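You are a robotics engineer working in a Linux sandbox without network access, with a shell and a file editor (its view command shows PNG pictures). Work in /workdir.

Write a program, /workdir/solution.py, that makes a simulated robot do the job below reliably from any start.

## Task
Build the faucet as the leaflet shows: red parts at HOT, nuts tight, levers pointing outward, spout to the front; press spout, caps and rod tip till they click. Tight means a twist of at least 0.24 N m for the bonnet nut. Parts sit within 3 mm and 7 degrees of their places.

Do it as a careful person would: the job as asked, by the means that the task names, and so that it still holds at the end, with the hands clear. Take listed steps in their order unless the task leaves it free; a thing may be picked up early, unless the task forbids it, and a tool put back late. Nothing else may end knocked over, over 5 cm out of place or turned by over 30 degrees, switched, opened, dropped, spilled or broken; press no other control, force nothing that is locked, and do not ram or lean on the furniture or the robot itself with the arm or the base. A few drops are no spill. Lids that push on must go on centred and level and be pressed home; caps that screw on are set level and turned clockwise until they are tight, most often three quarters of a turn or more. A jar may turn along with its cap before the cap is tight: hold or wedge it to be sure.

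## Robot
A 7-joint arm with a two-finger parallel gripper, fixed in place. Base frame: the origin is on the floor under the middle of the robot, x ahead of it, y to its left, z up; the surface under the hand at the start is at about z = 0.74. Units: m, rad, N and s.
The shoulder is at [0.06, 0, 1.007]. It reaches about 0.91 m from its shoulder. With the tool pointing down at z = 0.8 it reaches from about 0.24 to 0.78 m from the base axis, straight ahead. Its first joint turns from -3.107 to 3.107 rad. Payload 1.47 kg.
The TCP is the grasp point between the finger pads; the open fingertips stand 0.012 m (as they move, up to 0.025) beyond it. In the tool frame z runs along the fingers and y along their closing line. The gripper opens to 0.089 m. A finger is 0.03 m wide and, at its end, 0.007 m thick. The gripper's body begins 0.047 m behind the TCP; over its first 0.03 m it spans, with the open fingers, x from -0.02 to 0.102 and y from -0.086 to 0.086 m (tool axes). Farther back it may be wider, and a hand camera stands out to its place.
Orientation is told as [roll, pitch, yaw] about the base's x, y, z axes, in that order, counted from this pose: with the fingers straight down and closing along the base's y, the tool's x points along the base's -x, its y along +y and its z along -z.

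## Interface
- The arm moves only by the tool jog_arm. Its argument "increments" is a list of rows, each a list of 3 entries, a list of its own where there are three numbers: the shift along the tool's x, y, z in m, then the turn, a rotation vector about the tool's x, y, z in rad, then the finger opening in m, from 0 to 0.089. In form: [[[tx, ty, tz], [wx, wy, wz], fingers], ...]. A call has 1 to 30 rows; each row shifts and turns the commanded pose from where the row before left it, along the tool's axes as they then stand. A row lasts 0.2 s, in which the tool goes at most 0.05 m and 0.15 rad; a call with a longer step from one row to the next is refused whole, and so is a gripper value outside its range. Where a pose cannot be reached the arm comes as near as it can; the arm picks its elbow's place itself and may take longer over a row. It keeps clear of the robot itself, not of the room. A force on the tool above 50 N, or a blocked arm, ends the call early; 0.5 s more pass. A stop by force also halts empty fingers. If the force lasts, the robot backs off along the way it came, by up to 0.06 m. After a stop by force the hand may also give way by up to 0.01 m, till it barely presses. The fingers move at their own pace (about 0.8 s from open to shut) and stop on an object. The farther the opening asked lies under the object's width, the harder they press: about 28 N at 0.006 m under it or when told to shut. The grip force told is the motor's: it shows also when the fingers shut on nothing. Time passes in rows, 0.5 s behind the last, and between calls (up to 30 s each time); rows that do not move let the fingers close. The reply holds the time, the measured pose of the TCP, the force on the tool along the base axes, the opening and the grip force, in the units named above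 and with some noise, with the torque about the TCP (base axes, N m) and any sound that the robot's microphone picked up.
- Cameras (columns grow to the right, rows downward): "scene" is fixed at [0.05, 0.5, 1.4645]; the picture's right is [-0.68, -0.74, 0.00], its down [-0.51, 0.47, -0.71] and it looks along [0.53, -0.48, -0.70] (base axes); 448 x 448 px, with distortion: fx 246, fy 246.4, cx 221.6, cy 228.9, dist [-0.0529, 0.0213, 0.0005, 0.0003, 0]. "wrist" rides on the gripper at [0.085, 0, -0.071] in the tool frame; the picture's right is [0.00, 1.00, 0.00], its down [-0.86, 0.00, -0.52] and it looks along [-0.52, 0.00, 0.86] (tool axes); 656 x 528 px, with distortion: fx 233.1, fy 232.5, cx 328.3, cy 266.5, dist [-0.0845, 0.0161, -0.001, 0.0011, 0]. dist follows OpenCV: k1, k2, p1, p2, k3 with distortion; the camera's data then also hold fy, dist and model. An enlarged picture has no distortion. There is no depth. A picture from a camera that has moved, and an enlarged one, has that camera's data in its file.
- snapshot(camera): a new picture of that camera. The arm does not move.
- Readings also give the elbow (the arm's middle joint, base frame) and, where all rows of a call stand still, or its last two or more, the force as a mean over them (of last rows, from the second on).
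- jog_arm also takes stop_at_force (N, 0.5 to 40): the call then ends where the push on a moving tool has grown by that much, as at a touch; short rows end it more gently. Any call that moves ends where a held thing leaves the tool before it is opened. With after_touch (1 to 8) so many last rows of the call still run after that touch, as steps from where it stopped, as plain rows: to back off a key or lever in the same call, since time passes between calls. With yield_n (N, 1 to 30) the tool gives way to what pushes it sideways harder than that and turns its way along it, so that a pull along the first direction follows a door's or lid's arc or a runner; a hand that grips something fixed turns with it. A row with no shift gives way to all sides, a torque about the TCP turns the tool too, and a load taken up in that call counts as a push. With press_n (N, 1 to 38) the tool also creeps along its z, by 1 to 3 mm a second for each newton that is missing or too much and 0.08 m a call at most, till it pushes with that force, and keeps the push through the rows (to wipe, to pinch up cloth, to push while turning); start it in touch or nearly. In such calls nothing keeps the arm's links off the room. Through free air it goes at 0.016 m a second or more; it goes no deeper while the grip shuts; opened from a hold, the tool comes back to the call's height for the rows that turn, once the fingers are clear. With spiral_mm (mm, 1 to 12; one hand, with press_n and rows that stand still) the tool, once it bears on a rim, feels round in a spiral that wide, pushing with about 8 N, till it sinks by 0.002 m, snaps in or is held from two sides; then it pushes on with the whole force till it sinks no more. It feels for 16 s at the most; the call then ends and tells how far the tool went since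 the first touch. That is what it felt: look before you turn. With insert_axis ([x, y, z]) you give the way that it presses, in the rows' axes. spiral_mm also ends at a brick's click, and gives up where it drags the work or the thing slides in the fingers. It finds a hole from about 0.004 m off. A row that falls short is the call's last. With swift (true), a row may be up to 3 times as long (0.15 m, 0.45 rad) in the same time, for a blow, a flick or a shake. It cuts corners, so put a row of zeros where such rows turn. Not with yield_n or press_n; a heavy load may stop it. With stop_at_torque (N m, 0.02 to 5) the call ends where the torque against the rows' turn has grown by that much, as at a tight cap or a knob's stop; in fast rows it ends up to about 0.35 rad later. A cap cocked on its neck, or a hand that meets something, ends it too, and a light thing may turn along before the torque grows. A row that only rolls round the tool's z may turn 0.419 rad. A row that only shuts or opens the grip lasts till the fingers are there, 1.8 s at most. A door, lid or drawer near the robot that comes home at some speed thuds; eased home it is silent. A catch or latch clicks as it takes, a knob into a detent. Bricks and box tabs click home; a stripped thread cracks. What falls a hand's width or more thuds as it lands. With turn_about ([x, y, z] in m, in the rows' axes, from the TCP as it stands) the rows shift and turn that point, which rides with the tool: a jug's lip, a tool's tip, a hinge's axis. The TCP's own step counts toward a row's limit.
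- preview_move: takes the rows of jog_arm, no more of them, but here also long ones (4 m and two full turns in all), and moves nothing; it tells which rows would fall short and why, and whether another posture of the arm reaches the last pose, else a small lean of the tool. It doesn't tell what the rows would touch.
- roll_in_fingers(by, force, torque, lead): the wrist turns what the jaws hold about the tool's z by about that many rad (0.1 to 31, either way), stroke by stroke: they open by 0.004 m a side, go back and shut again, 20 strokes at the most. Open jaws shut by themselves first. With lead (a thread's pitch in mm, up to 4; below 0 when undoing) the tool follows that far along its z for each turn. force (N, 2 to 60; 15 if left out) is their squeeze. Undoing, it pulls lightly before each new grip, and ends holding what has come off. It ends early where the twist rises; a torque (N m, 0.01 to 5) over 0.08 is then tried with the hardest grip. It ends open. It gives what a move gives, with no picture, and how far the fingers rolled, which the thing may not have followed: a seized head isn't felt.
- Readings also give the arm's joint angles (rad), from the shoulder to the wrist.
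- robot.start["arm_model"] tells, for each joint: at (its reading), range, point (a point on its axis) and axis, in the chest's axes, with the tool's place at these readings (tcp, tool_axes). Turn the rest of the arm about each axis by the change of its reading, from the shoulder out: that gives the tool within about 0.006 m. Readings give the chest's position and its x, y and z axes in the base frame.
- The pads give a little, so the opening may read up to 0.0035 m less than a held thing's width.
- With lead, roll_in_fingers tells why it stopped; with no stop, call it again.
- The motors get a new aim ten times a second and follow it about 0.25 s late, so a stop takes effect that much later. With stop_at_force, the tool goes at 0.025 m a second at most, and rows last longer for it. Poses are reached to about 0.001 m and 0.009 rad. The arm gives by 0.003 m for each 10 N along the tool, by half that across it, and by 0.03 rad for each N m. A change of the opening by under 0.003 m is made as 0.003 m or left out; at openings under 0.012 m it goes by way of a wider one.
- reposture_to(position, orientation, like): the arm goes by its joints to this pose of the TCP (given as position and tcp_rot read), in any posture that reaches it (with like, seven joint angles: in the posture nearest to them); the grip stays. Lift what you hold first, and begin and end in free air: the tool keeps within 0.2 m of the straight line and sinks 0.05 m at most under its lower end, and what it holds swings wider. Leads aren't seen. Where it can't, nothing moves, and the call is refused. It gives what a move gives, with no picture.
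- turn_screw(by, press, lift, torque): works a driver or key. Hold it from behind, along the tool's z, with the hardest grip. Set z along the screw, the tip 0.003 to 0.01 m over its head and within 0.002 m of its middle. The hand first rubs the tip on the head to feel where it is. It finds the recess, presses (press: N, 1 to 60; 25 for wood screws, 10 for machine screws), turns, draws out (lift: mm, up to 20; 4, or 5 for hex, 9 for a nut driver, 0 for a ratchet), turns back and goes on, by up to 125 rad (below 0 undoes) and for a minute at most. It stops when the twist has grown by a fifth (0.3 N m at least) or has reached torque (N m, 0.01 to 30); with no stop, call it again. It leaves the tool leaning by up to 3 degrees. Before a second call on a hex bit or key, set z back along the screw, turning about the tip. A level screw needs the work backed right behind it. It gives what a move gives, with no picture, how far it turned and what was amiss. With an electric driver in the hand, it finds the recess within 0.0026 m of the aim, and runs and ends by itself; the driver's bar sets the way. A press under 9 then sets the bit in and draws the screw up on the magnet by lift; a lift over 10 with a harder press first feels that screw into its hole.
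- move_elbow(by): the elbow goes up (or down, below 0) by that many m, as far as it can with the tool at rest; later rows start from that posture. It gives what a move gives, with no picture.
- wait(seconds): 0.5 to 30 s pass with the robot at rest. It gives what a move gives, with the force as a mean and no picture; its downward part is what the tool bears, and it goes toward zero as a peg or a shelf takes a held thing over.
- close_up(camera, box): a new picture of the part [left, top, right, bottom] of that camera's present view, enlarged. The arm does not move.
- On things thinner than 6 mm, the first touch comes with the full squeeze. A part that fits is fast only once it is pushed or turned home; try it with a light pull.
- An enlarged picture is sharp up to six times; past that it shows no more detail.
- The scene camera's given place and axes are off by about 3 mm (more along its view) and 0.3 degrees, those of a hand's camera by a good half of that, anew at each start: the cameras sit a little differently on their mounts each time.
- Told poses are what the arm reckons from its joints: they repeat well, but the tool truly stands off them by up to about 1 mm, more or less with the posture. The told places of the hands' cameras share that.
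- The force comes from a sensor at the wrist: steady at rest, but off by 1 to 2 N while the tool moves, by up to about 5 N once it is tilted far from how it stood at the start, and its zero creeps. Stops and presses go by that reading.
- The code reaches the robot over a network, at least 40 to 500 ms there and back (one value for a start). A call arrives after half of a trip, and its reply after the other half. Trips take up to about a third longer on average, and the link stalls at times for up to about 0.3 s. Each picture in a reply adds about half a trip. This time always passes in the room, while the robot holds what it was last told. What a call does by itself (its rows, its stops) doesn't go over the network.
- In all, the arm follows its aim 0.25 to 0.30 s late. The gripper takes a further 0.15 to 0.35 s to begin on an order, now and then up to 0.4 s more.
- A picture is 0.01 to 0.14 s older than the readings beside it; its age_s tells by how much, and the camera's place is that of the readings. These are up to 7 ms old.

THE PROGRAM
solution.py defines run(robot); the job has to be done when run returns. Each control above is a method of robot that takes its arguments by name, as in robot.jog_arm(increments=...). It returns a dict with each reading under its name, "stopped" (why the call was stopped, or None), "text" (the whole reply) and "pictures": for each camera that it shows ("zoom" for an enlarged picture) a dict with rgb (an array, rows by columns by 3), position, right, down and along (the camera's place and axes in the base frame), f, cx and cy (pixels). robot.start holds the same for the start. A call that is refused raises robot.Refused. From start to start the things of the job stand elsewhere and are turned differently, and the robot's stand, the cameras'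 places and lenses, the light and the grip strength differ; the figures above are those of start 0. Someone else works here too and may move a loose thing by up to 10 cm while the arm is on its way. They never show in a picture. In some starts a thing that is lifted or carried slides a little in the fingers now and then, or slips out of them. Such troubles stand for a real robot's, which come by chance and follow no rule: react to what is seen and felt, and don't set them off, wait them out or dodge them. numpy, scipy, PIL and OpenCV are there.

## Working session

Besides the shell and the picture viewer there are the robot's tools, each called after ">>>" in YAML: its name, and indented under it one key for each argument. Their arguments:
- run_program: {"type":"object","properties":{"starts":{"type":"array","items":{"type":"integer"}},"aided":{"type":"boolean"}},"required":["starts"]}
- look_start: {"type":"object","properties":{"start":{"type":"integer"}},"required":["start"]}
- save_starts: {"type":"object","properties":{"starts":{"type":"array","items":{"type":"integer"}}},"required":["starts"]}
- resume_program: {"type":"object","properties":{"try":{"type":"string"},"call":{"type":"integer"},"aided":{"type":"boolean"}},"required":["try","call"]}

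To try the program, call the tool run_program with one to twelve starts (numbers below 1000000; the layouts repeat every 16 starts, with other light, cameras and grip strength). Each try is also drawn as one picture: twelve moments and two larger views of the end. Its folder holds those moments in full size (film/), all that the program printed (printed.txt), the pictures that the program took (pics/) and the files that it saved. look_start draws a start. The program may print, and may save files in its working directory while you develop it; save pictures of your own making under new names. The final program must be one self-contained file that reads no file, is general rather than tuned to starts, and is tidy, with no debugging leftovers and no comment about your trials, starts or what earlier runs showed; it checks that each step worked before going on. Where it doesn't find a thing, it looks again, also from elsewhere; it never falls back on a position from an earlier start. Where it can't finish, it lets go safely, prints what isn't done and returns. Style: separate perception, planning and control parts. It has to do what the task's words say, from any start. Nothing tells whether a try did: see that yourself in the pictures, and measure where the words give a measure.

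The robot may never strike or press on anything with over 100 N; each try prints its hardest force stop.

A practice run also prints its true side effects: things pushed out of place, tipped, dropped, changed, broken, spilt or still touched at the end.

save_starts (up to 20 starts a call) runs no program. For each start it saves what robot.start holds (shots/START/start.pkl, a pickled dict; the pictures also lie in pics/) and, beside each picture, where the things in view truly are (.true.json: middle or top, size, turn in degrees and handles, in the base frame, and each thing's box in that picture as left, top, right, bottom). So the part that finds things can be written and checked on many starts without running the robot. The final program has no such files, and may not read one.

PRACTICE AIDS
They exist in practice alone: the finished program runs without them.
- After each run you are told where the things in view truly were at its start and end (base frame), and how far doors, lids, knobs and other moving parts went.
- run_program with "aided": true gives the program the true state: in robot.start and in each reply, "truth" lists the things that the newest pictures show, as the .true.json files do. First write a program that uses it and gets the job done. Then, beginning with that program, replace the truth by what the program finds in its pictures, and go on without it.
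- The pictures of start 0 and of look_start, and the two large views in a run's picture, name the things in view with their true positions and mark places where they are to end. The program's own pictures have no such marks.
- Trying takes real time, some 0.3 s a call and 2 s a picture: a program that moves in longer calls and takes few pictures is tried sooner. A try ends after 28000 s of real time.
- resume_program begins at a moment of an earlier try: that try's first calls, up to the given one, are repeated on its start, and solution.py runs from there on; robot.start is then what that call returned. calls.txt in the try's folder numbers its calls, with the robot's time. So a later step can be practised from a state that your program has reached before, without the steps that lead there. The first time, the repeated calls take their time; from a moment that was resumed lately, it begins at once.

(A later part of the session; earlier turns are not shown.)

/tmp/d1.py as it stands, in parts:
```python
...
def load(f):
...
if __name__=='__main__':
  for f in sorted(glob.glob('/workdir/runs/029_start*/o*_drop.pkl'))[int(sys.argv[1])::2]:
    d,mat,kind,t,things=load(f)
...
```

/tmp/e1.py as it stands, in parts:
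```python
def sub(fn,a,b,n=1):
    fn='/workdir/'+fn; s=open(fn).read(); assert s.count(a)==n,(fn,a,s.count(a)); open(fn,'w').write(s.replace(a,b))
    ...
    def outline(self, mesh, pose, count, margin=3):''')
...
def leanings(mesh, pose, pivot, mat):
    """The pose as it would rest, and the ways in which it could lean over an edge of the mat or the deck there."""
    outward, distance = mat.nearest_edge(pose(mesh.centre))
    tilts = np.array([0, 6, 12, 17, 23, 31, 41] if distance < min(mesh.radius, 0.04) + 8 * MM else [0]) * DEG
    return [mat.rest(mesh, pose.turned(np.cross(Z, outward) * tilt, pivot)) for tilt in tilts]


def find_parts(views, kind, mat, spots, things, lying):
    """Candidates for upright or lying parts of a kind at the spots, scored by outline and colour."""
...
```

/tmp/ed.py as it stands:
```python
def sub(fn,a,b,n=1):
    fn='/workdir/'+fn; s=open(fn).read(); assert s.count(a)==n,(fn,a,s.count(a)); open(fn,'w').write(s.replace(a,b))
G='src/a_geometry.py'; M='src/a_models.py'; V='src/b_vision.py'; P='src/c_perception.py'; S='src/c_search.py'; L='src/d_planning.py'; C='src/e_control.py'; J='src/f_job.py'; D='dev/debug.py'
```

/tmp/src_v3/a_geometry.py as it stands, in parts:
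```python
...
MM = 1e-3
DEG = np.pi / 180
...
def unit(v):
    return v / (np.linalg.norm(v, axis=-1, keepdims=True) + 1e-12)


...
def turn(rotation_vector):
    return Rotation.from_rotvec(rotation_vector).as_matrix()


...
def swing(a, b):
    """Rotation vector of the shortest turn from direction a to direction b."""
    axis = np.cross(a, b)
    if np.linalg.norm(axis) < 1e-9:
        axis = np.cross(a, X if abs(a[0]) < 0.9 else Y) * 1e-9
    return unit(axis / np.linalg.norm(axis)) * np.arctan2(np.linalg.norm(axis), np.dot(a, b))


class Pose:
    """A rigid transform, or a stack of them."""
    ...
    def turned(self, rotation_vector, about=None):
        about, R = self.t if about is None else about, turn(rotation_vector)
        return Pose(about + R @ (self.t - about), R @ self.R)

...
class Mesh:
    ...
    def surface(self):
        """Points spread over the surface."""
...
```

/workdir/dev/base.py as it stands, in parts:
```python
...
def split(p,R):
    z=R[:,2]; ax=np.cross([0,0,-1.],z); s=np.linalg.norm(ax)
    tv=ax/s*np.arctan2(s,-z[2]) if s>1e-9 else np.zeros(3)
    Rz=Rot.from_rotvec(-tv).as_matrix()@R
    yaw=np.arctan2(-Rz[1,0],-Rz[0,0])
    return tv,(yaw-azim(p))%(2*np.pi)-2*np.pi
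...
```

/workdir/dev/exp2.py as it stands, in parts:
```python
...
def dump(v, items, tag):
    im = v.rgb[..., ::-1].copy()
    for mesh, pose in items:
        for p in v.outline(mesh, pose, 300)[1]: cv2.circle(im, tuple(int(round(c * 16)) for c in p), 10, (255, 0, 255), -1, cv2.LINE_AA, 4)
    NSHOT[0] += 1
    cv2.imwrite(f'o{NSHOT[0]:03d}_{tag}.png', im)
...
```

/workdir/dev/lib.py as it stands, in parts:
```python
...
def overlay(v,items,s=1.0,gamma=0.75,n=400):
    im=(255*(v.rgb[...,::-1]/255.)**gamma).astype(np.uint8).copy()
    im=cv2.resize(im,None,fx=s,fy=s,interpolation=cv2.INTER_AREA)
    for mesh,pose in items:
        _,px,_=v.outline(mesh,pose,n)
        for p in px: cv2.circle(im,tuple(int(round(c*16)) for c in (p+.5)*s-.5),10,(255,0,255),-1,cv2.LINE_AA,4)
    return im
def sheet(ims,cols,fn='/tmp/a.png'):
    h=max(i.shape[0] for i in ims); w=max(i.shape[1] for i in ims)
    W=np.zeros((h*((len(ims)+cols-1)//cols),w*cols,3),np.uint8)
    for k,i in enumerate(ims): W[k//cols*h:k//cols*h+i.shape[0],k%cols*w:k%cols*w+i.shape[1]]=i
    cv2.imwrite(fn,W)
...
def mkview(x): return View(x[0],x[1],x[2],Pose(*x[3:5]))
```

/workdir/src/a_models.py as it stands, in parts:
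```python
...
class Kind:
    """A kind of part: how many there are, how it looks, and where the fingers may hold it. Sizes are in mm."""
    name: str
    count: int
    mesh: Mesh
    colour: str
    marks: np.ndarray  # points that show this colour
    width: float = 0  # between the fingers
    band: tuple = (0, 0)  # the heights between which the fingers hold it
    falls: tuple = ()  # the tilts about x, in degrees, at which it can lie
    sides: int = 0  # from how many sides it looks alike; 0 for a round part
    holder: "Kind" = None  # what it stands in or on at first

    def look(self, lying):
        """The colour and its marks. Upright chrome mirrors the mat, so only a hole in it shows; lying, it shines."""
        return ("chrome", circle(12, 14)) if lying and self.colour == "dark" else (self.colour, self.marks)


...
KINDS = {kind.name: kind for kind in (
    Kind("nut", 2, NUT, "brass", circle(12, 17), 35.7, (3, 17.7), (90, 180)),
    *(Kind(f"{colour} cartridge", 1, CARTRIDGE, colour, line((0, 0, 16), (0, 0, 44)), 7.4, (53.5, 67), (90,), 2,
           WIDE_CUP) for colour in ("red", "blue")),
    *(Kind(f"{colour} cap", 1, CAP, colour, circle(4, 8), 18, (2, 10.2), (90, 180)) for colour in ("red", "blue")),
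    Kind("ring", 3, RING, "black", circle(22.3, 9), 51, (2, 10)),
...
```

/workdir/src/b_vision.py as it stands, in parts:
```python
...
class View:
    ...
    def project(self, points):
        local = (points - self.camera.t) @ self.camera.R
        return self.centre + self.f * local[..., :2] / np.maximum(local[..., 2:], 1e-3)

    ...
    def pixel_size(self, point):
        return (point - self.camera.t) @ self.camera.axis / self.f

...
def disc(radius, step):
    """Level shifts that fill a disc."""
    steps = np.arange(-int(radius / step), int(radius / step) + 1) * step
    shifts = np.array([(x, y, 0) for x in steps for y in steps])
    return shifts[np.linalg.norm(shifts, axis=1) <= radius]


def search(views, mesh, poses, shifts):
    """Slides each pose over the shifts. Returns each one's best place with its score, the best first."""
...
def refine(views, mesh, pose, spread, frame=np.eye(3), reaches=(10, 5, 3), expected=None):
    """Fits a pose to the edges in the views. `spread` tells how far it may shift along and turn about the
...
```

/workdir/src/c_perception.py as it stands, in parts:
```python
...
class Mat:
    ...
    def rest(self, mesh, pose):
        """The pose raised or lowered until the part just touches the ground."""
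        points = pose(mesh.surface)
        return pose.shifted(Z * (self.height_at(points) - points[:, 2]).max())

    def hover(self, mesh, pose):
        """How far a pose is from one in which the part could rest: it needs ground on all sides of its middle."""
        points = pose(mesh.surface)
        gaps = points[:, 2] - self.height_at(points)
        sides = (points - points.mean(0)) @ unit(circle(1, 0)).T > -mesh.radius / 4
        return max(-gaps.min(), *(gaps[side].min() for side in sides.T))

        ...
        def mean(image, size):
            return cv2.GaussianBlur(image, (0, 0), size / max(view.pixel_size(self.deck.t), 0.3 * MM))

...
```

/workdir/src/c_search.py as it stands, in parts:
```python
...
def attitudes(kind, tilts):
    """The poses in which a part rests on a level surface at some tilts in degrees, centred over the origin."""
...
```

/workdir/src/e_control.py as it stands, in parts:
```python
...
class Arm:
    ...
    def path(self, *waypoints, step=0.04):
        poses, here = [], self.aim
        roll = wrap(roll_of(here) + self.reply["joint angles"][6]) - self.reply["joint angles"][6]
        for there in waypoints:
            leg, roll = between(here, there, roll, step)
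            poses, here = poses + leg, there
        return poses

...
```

```bash
cd /workdir; cat /tmp/ed.py - > /tmp/e1.py <<'E'
s=open('/workdir/'+S).read(); a=s.index('def fit_on_post'); b=s.index("def fit_in_hand"); c=s.index('def fit_resting')
s=s[:a]+'''def best(fits):
    return max(fits, key=lambda fit: fit[1])


def fit_askew(views, mesh, poses, radius, heights):
    """The pose and score of a part that is propped up on something, tipped from one of the poses."""
    tips = [Z * 0] + [turn(Z * a) @ X * tilt * DEG for tilt in (9, 18, 28) for a in np.arange(8) * np.pi / 4]
    poses = [pose.turned(tip, pose(mesh.centre)) for tip in tips for pose in poses]
    shifts = (disc(radius, 1 * MM)[:, None] + np.arange(*heights, 1.3 * MM)[:, None] * Z).reshape(-1, 3)
    found = search([view.coarse(poses[0].t, 0.7 * MM) for view in views], mesh, poses, shifts)
    return best(refine(views, mesh, pose, [0.002, 0.002, 0.002, 0.08, 0.08, 0.1], reaches=(8, 5, 3))
                for _, pose in found[:4])


def fit_on_post(views, kind, seat):
    """The pose and score of a part that is on its post but may have stopped short or askew."""
    turns = np.arange(0, 360 / kind.sides, 15) * DEG if kind.sides else [0]
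    return fit_askew(views, kind.mesh, [seat.turned(Z * angle) for angle in turns], 4 * MM, (-6 * MM, 32 * MM))


'''+s[b:c]+'''def levelled(kind, pose, pivot):
    """The nearest pose in which the part would rest on a level surface."""
    tilt = min(abs(np.array([0, *kind.falls])) * DEG, key=lambda tilt: abs(tilt - pose.tilt))
    return pose.turned(unit(swing(Z, pose.axis)) * (tilt - pose.tilt), pivot)


def fit_resting(views, kind, guess, mat):
    """The precise pose of a part that rests near a guessed pose, and the share of its outline that was found."""
    mesh, pivot = kind.mesh, guess(kind.marks.mean(0))
    level = levelled(kind, guess, pivot)
    lying = np.sin(level.tilt) > 0.5
    turns = np.array([-8, -4, 0, 4, 8] if kind.sides or lying else [0]) * DEG
    poses = [pose for angle in turns for pose in leanings(mesh, level.turned(Z * angle, pivot), pivot, mat)]
    coarse, fits = [view.coarse(pivot, 0.55 * MM) for view in views], []
    for _, pose in search(coarse, mesh, [guess, *poses], disc(0.012, 0.7 * MM))[:5]:
        loose = 0.06 if np.sin(pose.tilt) > 0.09 or kind.sides == 1 else 0.02
        loose *= kind.name in KINDS
        pose, score = refine(views, mesh, pose, [0.003, 0.003, loose / 60 + 0.3 * MM, loose, loose, 0.1], reaches=(8, 5, 3))
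        fits.append((pose, score - max(mat.hover(mesh, pose) - 1.5 * MM, 0) / (30 * MM)))
    return best(fits)


def fit_loose(views, kind, guess, mat, things, fallen):
    """The pose and score of a loose part in close pictures. One that may have fallen is tried in all attitudes."""
    mesh, fit = kind.mesh, fit_resting(views, kind, guess, mat)
    if fit[1] > 0.55 and not fallen:
        return fit
    coarse = [view.coarse(guess.t, 0.6 * MM) for view in views]
    spots = guess(mesh.centre) + disc(0.03, 4 * MM)
    others = find_parts(coarse, kind, mat, spots, things, False)[:2]
    others += find_parts(coarse, kind, mat, spots, things, True)[:4] if fallen and kind.falls else []
    fit = best([fit, *(fit_resting(views, kind, other.pose, mat) for other in others)])
    if fallen and fit[1] < 0.6:
        pose, score = fit_askew(views, mesh, [levelled(kind, fit[0], fit[0](mesh.centre))], 8 * MM, (-8 * MM, 12 * MM))
        fit = best([fit, (pose, score - 0.06)])
    if fallen and kind.falls and not kind.sides:
        across = unit(np.cross(fit[0].axis, Z) + 1e-3 * X)
        fit = best([fit, fit_resting(views, kind, mat.rest(mesh, fit[0].turned(across * np.pi, fit[0](mesh.centre))), mat)])
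    return fit
'''
open('/workdir/'+S,'w').write(s)
sub(S,'''    return max((refine([view], mesh, start, [0.8 * MM, 0.8 * MM, 0, 0, 0, 0.015])
                for start in (pose, found)), key=lambda fit: fit[1])''','''    return best(refine([view], mesh, start, [0.8 * MM, 0.8 * MM, 0, 0, 0, 0.015]) for start in (pose, found))''')
E
python3 /tmp/e1.py
cat > /tmp/d2.py <<'E'
__name__='x'; exec(open('/tmp/d1.py').read())
out=[]
for f in sorted(glob.glob('/workdir/runs/029_start*/o*_drop.pkl'))[int(sys.argv[1])::2]:
    d,mat,kind,t,things=load(f)
    if sys.argv[2:] and kind.name.split()[-1] not in sys.argv[2:]: continue
    c=np.array(t['centre']); cache=f[:-4]+'.guess'
    if not os.path.exists(cache):
        v=mkview(d['over'])
        P=[p for lying in (False,True) if kind.falls or not lying for p in find_parts([v],kind,mat,c+disc(0.05,5*MM),things,lying)]
        g=max([p for p in P if np.linalg.norm(p.centre-c)<0.015],key=lambda p:p.score).pose; pickle.dump((g.t,g.R),open(cache,'wb'))
    g=Pose(*pickle.load(open(cache,'rb')))
    vs=[mkview(x) for x in d['views']]; t0=time.time()
    for v in vs: v.blockers=things[:4]
    p,s=fit_loose(vs,kind,g,mat,things[:4],True)
    e=np.linalg.norm(p(kind.mesh.centre)-c)/MM; dt=p.tilt/DEG-t['tilt']
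    print(f[23:-9],kind.name.split()[-1],t['tilt'],f"s={s:.2f} tilt {p.tilt/DEG:.0f} err {e:.1f} {time.time()-t0:.0f}s",'<<<' if e>2.5 or abs(dt)>5 else '',flush=True)
    ims=[]
    for v in vs:
        q=v.project(c).astype(int); r=int((kind.mesh.radius+0.005)/v.pixel_size(c))
        ims.append(cv2.resize(overlay(v,[(kind.mesh,p)],n=110)[max(q[1]-r,0):q[1]+r,max(q[0]-r,0):q[0]+r],(260,260),interpolation=cv2.INTER_AREA))
    cv2.putText(ims[0],f[23:-9],(3,15),0,0.5,(0,255,255)); cv2.imwrite('/tmp/fit_'+kind.name.split()[-1]+'_'+f[23:-9].replace('/','')+'.png',np.hstack(ims))
E
export OMP_NUM_THREADS=1; (python3 /tmp/d2.py 0 > /tmp/o0.txt & python3 /tmp/d2.py 1 > /tmp/o1.txt; wait); cat /tmp/o0.txt /tmp/o1.txt | sort -k2,2 -k3,3n | paste - - | column -t -s $'\t'
```

```text
Traceback (most recent call last):
  File "/tmp/d2.py", line 1, in <module>
    __name__='x'; exec(open('/tmp/d1.py').read())
                  ~~~~^^^^^^^^^^^^^^^^^^^^^^^^^^^
  File "<string>", line 1, in <module>
  File "<string>", line 2, in <module>
  File "/workdir/src/a_models.py", line 33, in <module>
    @dataclass(eq=False)
     ~~~~~~~~~^^^^^^^^^^
AttributeError: 'NoneType' object has no attribute '__dict__'. Did you mean: '__dir__'?
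Traceback (most recent call last):
  File "/tmp/d2.py", line 1, in <module>
    __name__='x'; exec(open('/tmp/d1.py').read())
                  ~~~~^^^^^^^^^^^^^^^^^^^^^^^^^^^
  File "<string>", line 1, in <module>
  File "<string>", line 2, in <module>
  File "/workdir/src/a_models.py", line 33, in <module>
    @dataclass(eq=False)
     ~~~~~~~~~^^^^^^^^^^
AttributeError: 'NoneType' object has no attribute '__dict__'. Did you mean: '__dir__'?
bash: column: command not found
```

```bash
cd /workdir; sed -i 's/holder: "Kind" = None  # what it stands in or on at first/holder: object = None  # the kind of thing that it stands in or on at first/' src/a_models.py
sed -i "1s/.*/exec(open('\/tmp\/d1.py').read().split('if __name__')[0])/" /tmp/d2.py
export OMP_NUM_THREADS=1; (timeout 570 python3 /tmp/d2.py 0 > /tmp/o0.txt & timeout 570 python3 /tmp/d2.py 1 > /tmp/o1.txt; wait); cat /tmp/o0.txt /tmp/o1.txt | sort -k2,2 -k3,3n | paste - - 
```

```text
2/o023 bell 90 s=0.75 tilt 90 err 1.1 11s 	0/o019 bell 121 s=0.73 tilt 121 err 0.9 24s 
0/o022 bell 121 s=0.72 tilt 121 err 0.7 25s 	11/o021 bell 121 s=0.77 tilt 121 err 0.5 9s 
11/o024 bell 121 s=0.69 tilt 121 err 0.6 8s 	1/o023 bell 122 s=0.74 tilt 122 err 0.6 7s 
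13/o020 bell 122 s=0.81 tilt 123 err 1.2 6s 	3/o021 bell 122 s=0.74 tilt 123 err 0.7 26s 
2/o020 bell 145 s=0.30 tilt 101 err 7.8 6s <<<	13/o023 bell 180 s=0.81 tilt 180 err 1.3 26s 
3/o024 bell 180 s=0.77 tilt 180 err 0.4 12s 	1/o037 cap 0 s=0.71 tilt 1 err 1.5 1s 
13/o034 cap 0 s=0.89 tilt 1 err 1.0 1s 	2/o035 cap 0 s=0.78 tilt 0 err 1.1 2s 
1/o034 cap 90 s=0.75 tilt 90 err 1.4 7s 	2/o032 cap 90 s=0.81 tilt 90 err 2.1 2s 
3/o035 cap 90 s=0.72 tilt 90 err 0.8 2s 	11/o031 cap 91 s=0.39 tilt 75 err 1.6 7s <<<
0/o029 cap 180 s=0.79 tilt 180 err 0.8 5s 	0/o032 cap 180 s=0.60 tilt 178 err 1.5 2s 
11/o034 cap 180 s=0.77 tilt 0 err 3.3 2s <<<	3/o032 cap 180 s=0.80 tilt 180 err 0.6 2s 
1/o014 cartridge 63 s=0.49 tilt 64 err 1.2 14s 	0/o010 cartridge 84 s=0.60 tilt 83 err 0.2 14s 
0/o007 cartridge 90 s=0.68 tilt 90 err 0.6 4s 	1/o011 cartridge 90 s=0.69 tilt 90 err 1.3 13s 
11/o009 cartridge 90 s=0.59 tilt 90 err 0.4 9s 	11/o012 cartridge 90 s=0.57 tilt 89 err 0.5 13s 
13/o008 cartridge 90 s=0.70 tilt 89 err 0.6 8s 	13/o011 cartridge 90 s=0.71 tilt 90 err 0.8 3s 
2/o008 cartridge 90 s=0.71 tilt 90 err 1.0 12s 	2/o011 cartridge 90 s=0.62 tilt 90 err 1.0 12s 
3/o009 cartridge 90 s=0.68 tilt 90 err 0.5 5s 	3/o012 cartridge 90 s=0.67 tilt 90 err 0.8 13s 
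1/o031 lever 0 s=0.75 tilt 1 err 0.8 2s 	2/o026 lever 1 s=0.74 tilt 1 err 1.7 2s 
0/o025 lever 2 s=0.80 tilt 1 err 1.1 18s 	11/o027 lever 2 s=0.77 tilt 2 err 1.4 6s 
3/o029 lever 2 s=0.74 tilt 2 err 1.0 10s 	1/o028 lever 90 s=0.48 tilt 5 err 0.8 11s <<<
13/o026 lever 90 s=0.45 tilt 2 err 2.1 3s <<<	13/o029 lever 90 s=0.46 tilt 6 err 0.5 4s <<<
2/o029 lever 178 s=0.81 tilt 2 err 1.1 12s <<<	0/o013 nut 0 s=0.76 tilt 0 err 0.6 6s 
1/o017 nut 0 s=0.69 tilt 0 err 0.9 11s 	13/o014 nut 0 s=0.74 tilt 0 err 0.7 13s 
3/o015 nut 20 s=0.68 tilt 20 err 0.9 12s 	0/o016 nut 180 s=0.69 tilt 180 err 0.3 4s 
1/o020 nut 180 s=0.60 tilt 179 err 0.6 6s 	13/o017 nut 180 s=0.66 tilt 179 err 0.7 3s 
2/o014 nut 180 s=0.69 tilt 179 err 1.8 4s 	2/o017 nut 180 s=0.69 tilt 179 err 1.6 4s 
3/o018 nut 180 s=0.65 tilt 179 err 0.6 2s 	13/o005 ring 0 s=0.82 tilt 0 err 0.8 0s 
2/o005 ring 0 s=0.81 tilt 0 err 2.1 1s 	3/o006 ring 0 s=0.75 tilt 0 err 0.5 1s 
11/o006 ring 21 s=0.71 tilt 21 err 1.1 2s 	1/o008 ring 27 s=0.76 tilt 27 err 0.7 2s 
0/o035 rod 90 s=0.69 tilt 90 err 0.5 19s 	1/o040 rod 90 s=0.75 tilt 90 err 1.5 15s 
11/o037 rod 90 s=0.52 tilt 91 err 2.2 4s 	13/o037 rod 90 s=0.71 tilt 91 err 0.7 3s 
2/o038 rod 90 s=0.62 tilt 90 err 1.0 8s 	3/o038 rod 90 s=0.72 tilt 90 err 0.9 13s 
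0/o038 tip 90 s=0.79 tilt 90 err 0.8 3s 	1/o043 tip 90 s=0.68 tilt 90 err 2.6 1s <<<
11/o040 tip 90 s=0.68 tilt 89 err 0.8 2s 	3/o041 tip 90 s=0.74 tilt 90 err 0.4 2s 
```

```bash
cd /workdir; python3 - <<'E'
exec(open('/workdir/dev/lib.py').read())
fs=['cap_11o034','cap_11o031','tip_1o043','cap_0o032']+[os.path.basename(f)[4:-4] for f in sorted(glob.glob('/tmp/fit_rod*'))]+['tip_0o038','cartridge_1o014']
sheet([cv2.imread(f'/tmp/fit_{f}.png') for f in fs],3)
E
```

```text
(no output)
```

View /tmp/a.png

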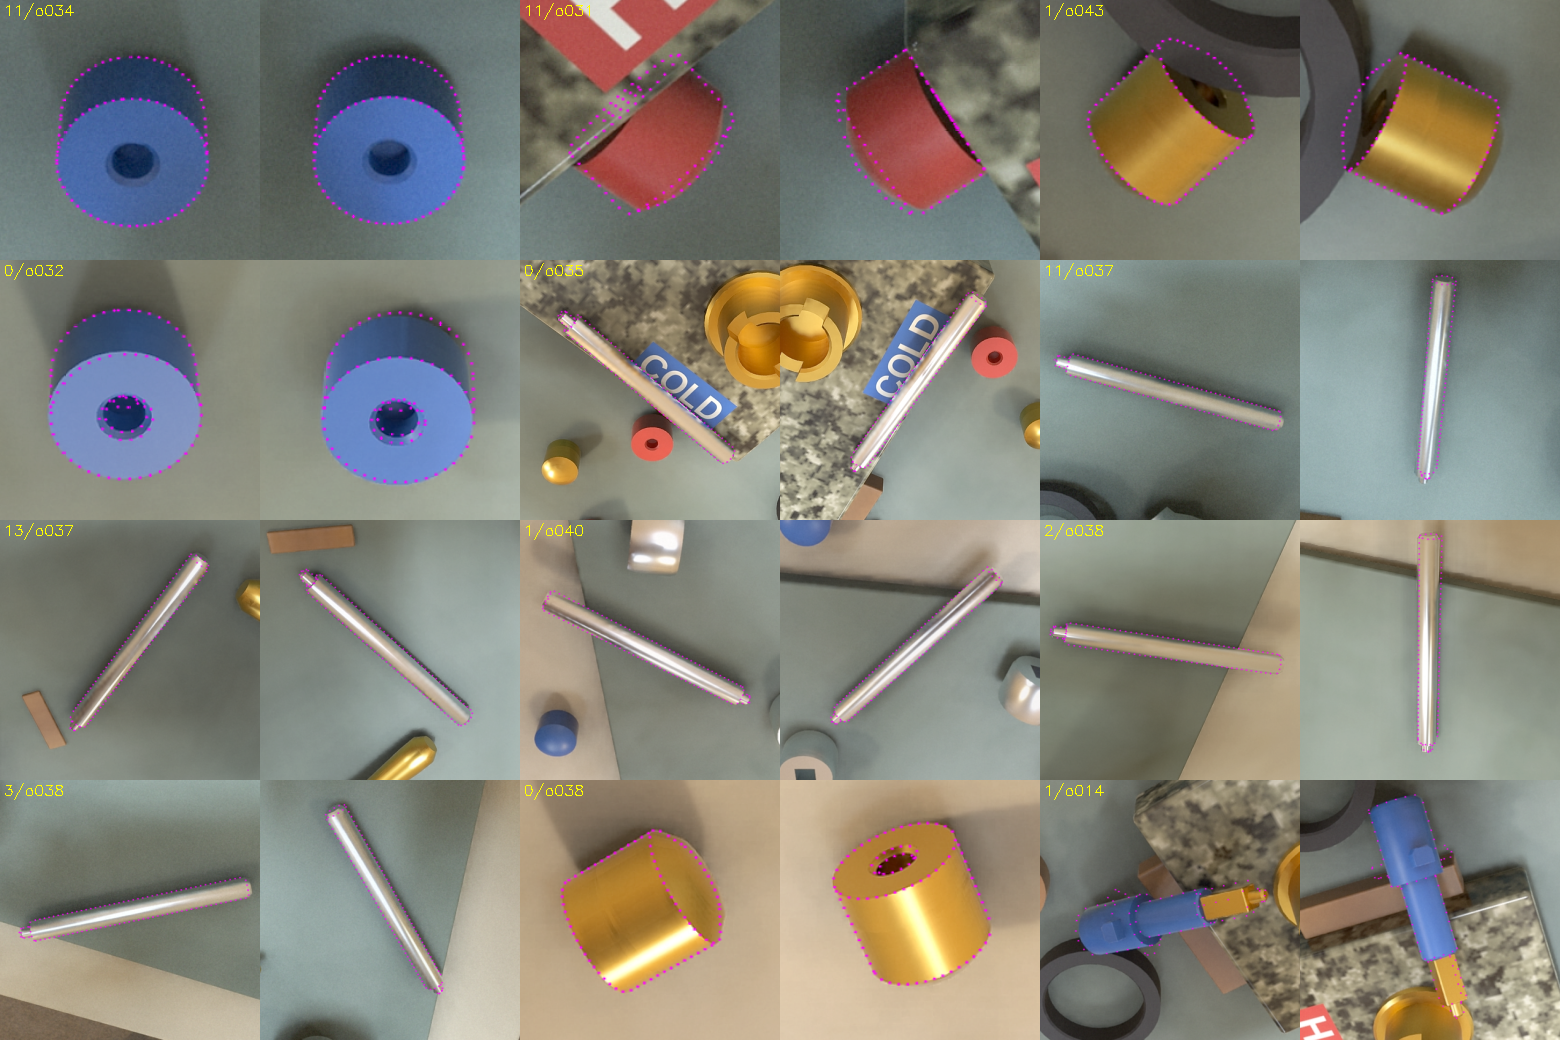

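```bash
cd /workdir; cat /tmp/ed.py - > /tmp/e1.py <<'E'
s=open('/workdir/'+S).read(); c=s.index('def fit_resting')
s=s[:c]+'''def fit_resting(views, kind, guess, mat):
    """The precise pose of a part that rests near a guessed pose, and the share of its outline that was found."""
    mesh, pivot = kind.mesh, guess(kind.marks.mean(0))
    level = levelled(kind, guess, pivot)
    turns = np.array([-8, -4, 0, 4, 8] if kind.sides or np.sin(level.tilt) > 0.5 else [0]) * DEG
    poses = [pose for angle in turns for pose in leanings(mesh, level.turned(Z * angle, pivot), pivot, mat)]
    coarse, fits = [view.coarse(pivot, 0.55 * MM) for view in views], []
    for _, pose in search(coarse, mesh, [guess, *poses], disc(0.012, 0.7 * MM))[:5]:
        loose = 0.06 if np.sin(pose.tilt) > 0.09 or kind.sides == 1 else 0.02
        pose, score = refine(views, mesh, pose, [0.003, 0.003, 0.001, loose, loose, 0.1], reaches=(8, 5, 3))
        fits.append((pose, score - max(mat.hover(mesh, pose) - 1.5 * MM, 0) / (30 * MM)))
    return best(fits)


def fit_loose(views, kind, guess, mat, things, fallen):
    """The pose and score of a loose part in close pictures. One that may have fallen is tried in all attitudes,
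    and the one that explains the most edges wins."""
    def explained(fit):
        return (fit[1] - 0.3) * sum(len(np.unique(view.outline(mesh, fit[0], 900)[1] // 3, axis=0)) for view in views)

    mesh, fits = kind.mesh, [fit_resting(views, kind, guess, mat)]
    if fits[0][1] > 0.55 and not fallen:
        return fits[0]
    coarse, spots = [view.coarse(guess.t, 0.6 * MM) for view in views], guess(mesh.centre) + disc(0.03, 4 * MM)
    others = find_parts(coarse, kind, mat, spots, things, False)[:2]
    others += find_parts(coarse, kind, mat, spots, things, True)[:4] if fallen and kind.falls else []
    fits += [fit_resting(views, kind, other.pose, mat) for other in others]
    if fallen and best(fits)[1] < 0.6:
        starts = [levelled(kind, pose, pose(mesh.centre)) for pose, _ in sorted(fits, key=explained)]
        for start in {round(start.tilt, 1): start for start in starts}.values():
            pose, score = fit_askew(views, mesh, [start], 8 * MM, (-8 * MM, 12 * MM))
            fits.append((pose, score - 0.06))
    if fallen and kind.falls and not kind.sides:
        pose = max(fits, key=explained)[0]
        flipped = pose.turned(unit(swing(Z, pose.axis)) * np.pi, pose(mesh.centre))
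        fits.append(fit_resting(views, kind, mat.rest(mesh, flipped), mat))
    return max(fits, key=explained)
'''
open('/workdir/'+S,'w').write(s)
sub(S,'mat.hover(mesh, pose) < 3.5 * MM','mat.hover(mesh, pose) < (5 if lying else 3.5) * MM')
E
python3 /tmp/e1.py; sed -i 's/v.blockers=things\[:4\]/v.blockers=things[:4]+[(SLAB,mat.deck)]/' /tmp/d2.py
export OMP_NUM_THREADS=1; (timeout 570 python3 /tmp/d2.py 0 cap tip lever bell nut rod > /tmp/o0.txt & timeout 570 python3 /tmp/d2.py 1 cap tip lever bell nut rod > /tmp/o1.txt; wait); cat /tmp/o0.txt /tmp/o1.txt | wc -l;  cat /tmp/o0.txt /tmp/o1.txt | sort -k2,2 -k3,3n | grep "<<<\|s=0.[0-5]\|lever 90\|145\|cap 180"
```

```text
51
2/o020 bell 145 s=0.75 tilt 145 err 1.2 9s 
11/o031 cap 91 s=0.51 tilt 91 err 0.4 5s 
0/o029 cap 180 s=0.79 tilt 180 err 0.8 5s 
0/o032 cap 180 s=0.60 tilt 178 err 1.5 2s 
11/o034 cap 180 s=0.76 tilt 180 err 0.6 2s 
3/o032 cap 180 s=0.80 tilt 180 err 0.6 1s 
1/o028 lever 90 s=0.61 tilt 90 err 0.7 14s 
13/o026 lever 90 s=0.71 tilt 90 err 1.3 6s 
13/o029 lever 90 s=0.74 tilt 90 err 0.4 5s 
2/o029 lever 178 s=0.81 tilt 2 err 1.1 13s <<<
11/o037 rod 90 s=0.52 tilt 91 err 2.2 5s 
```

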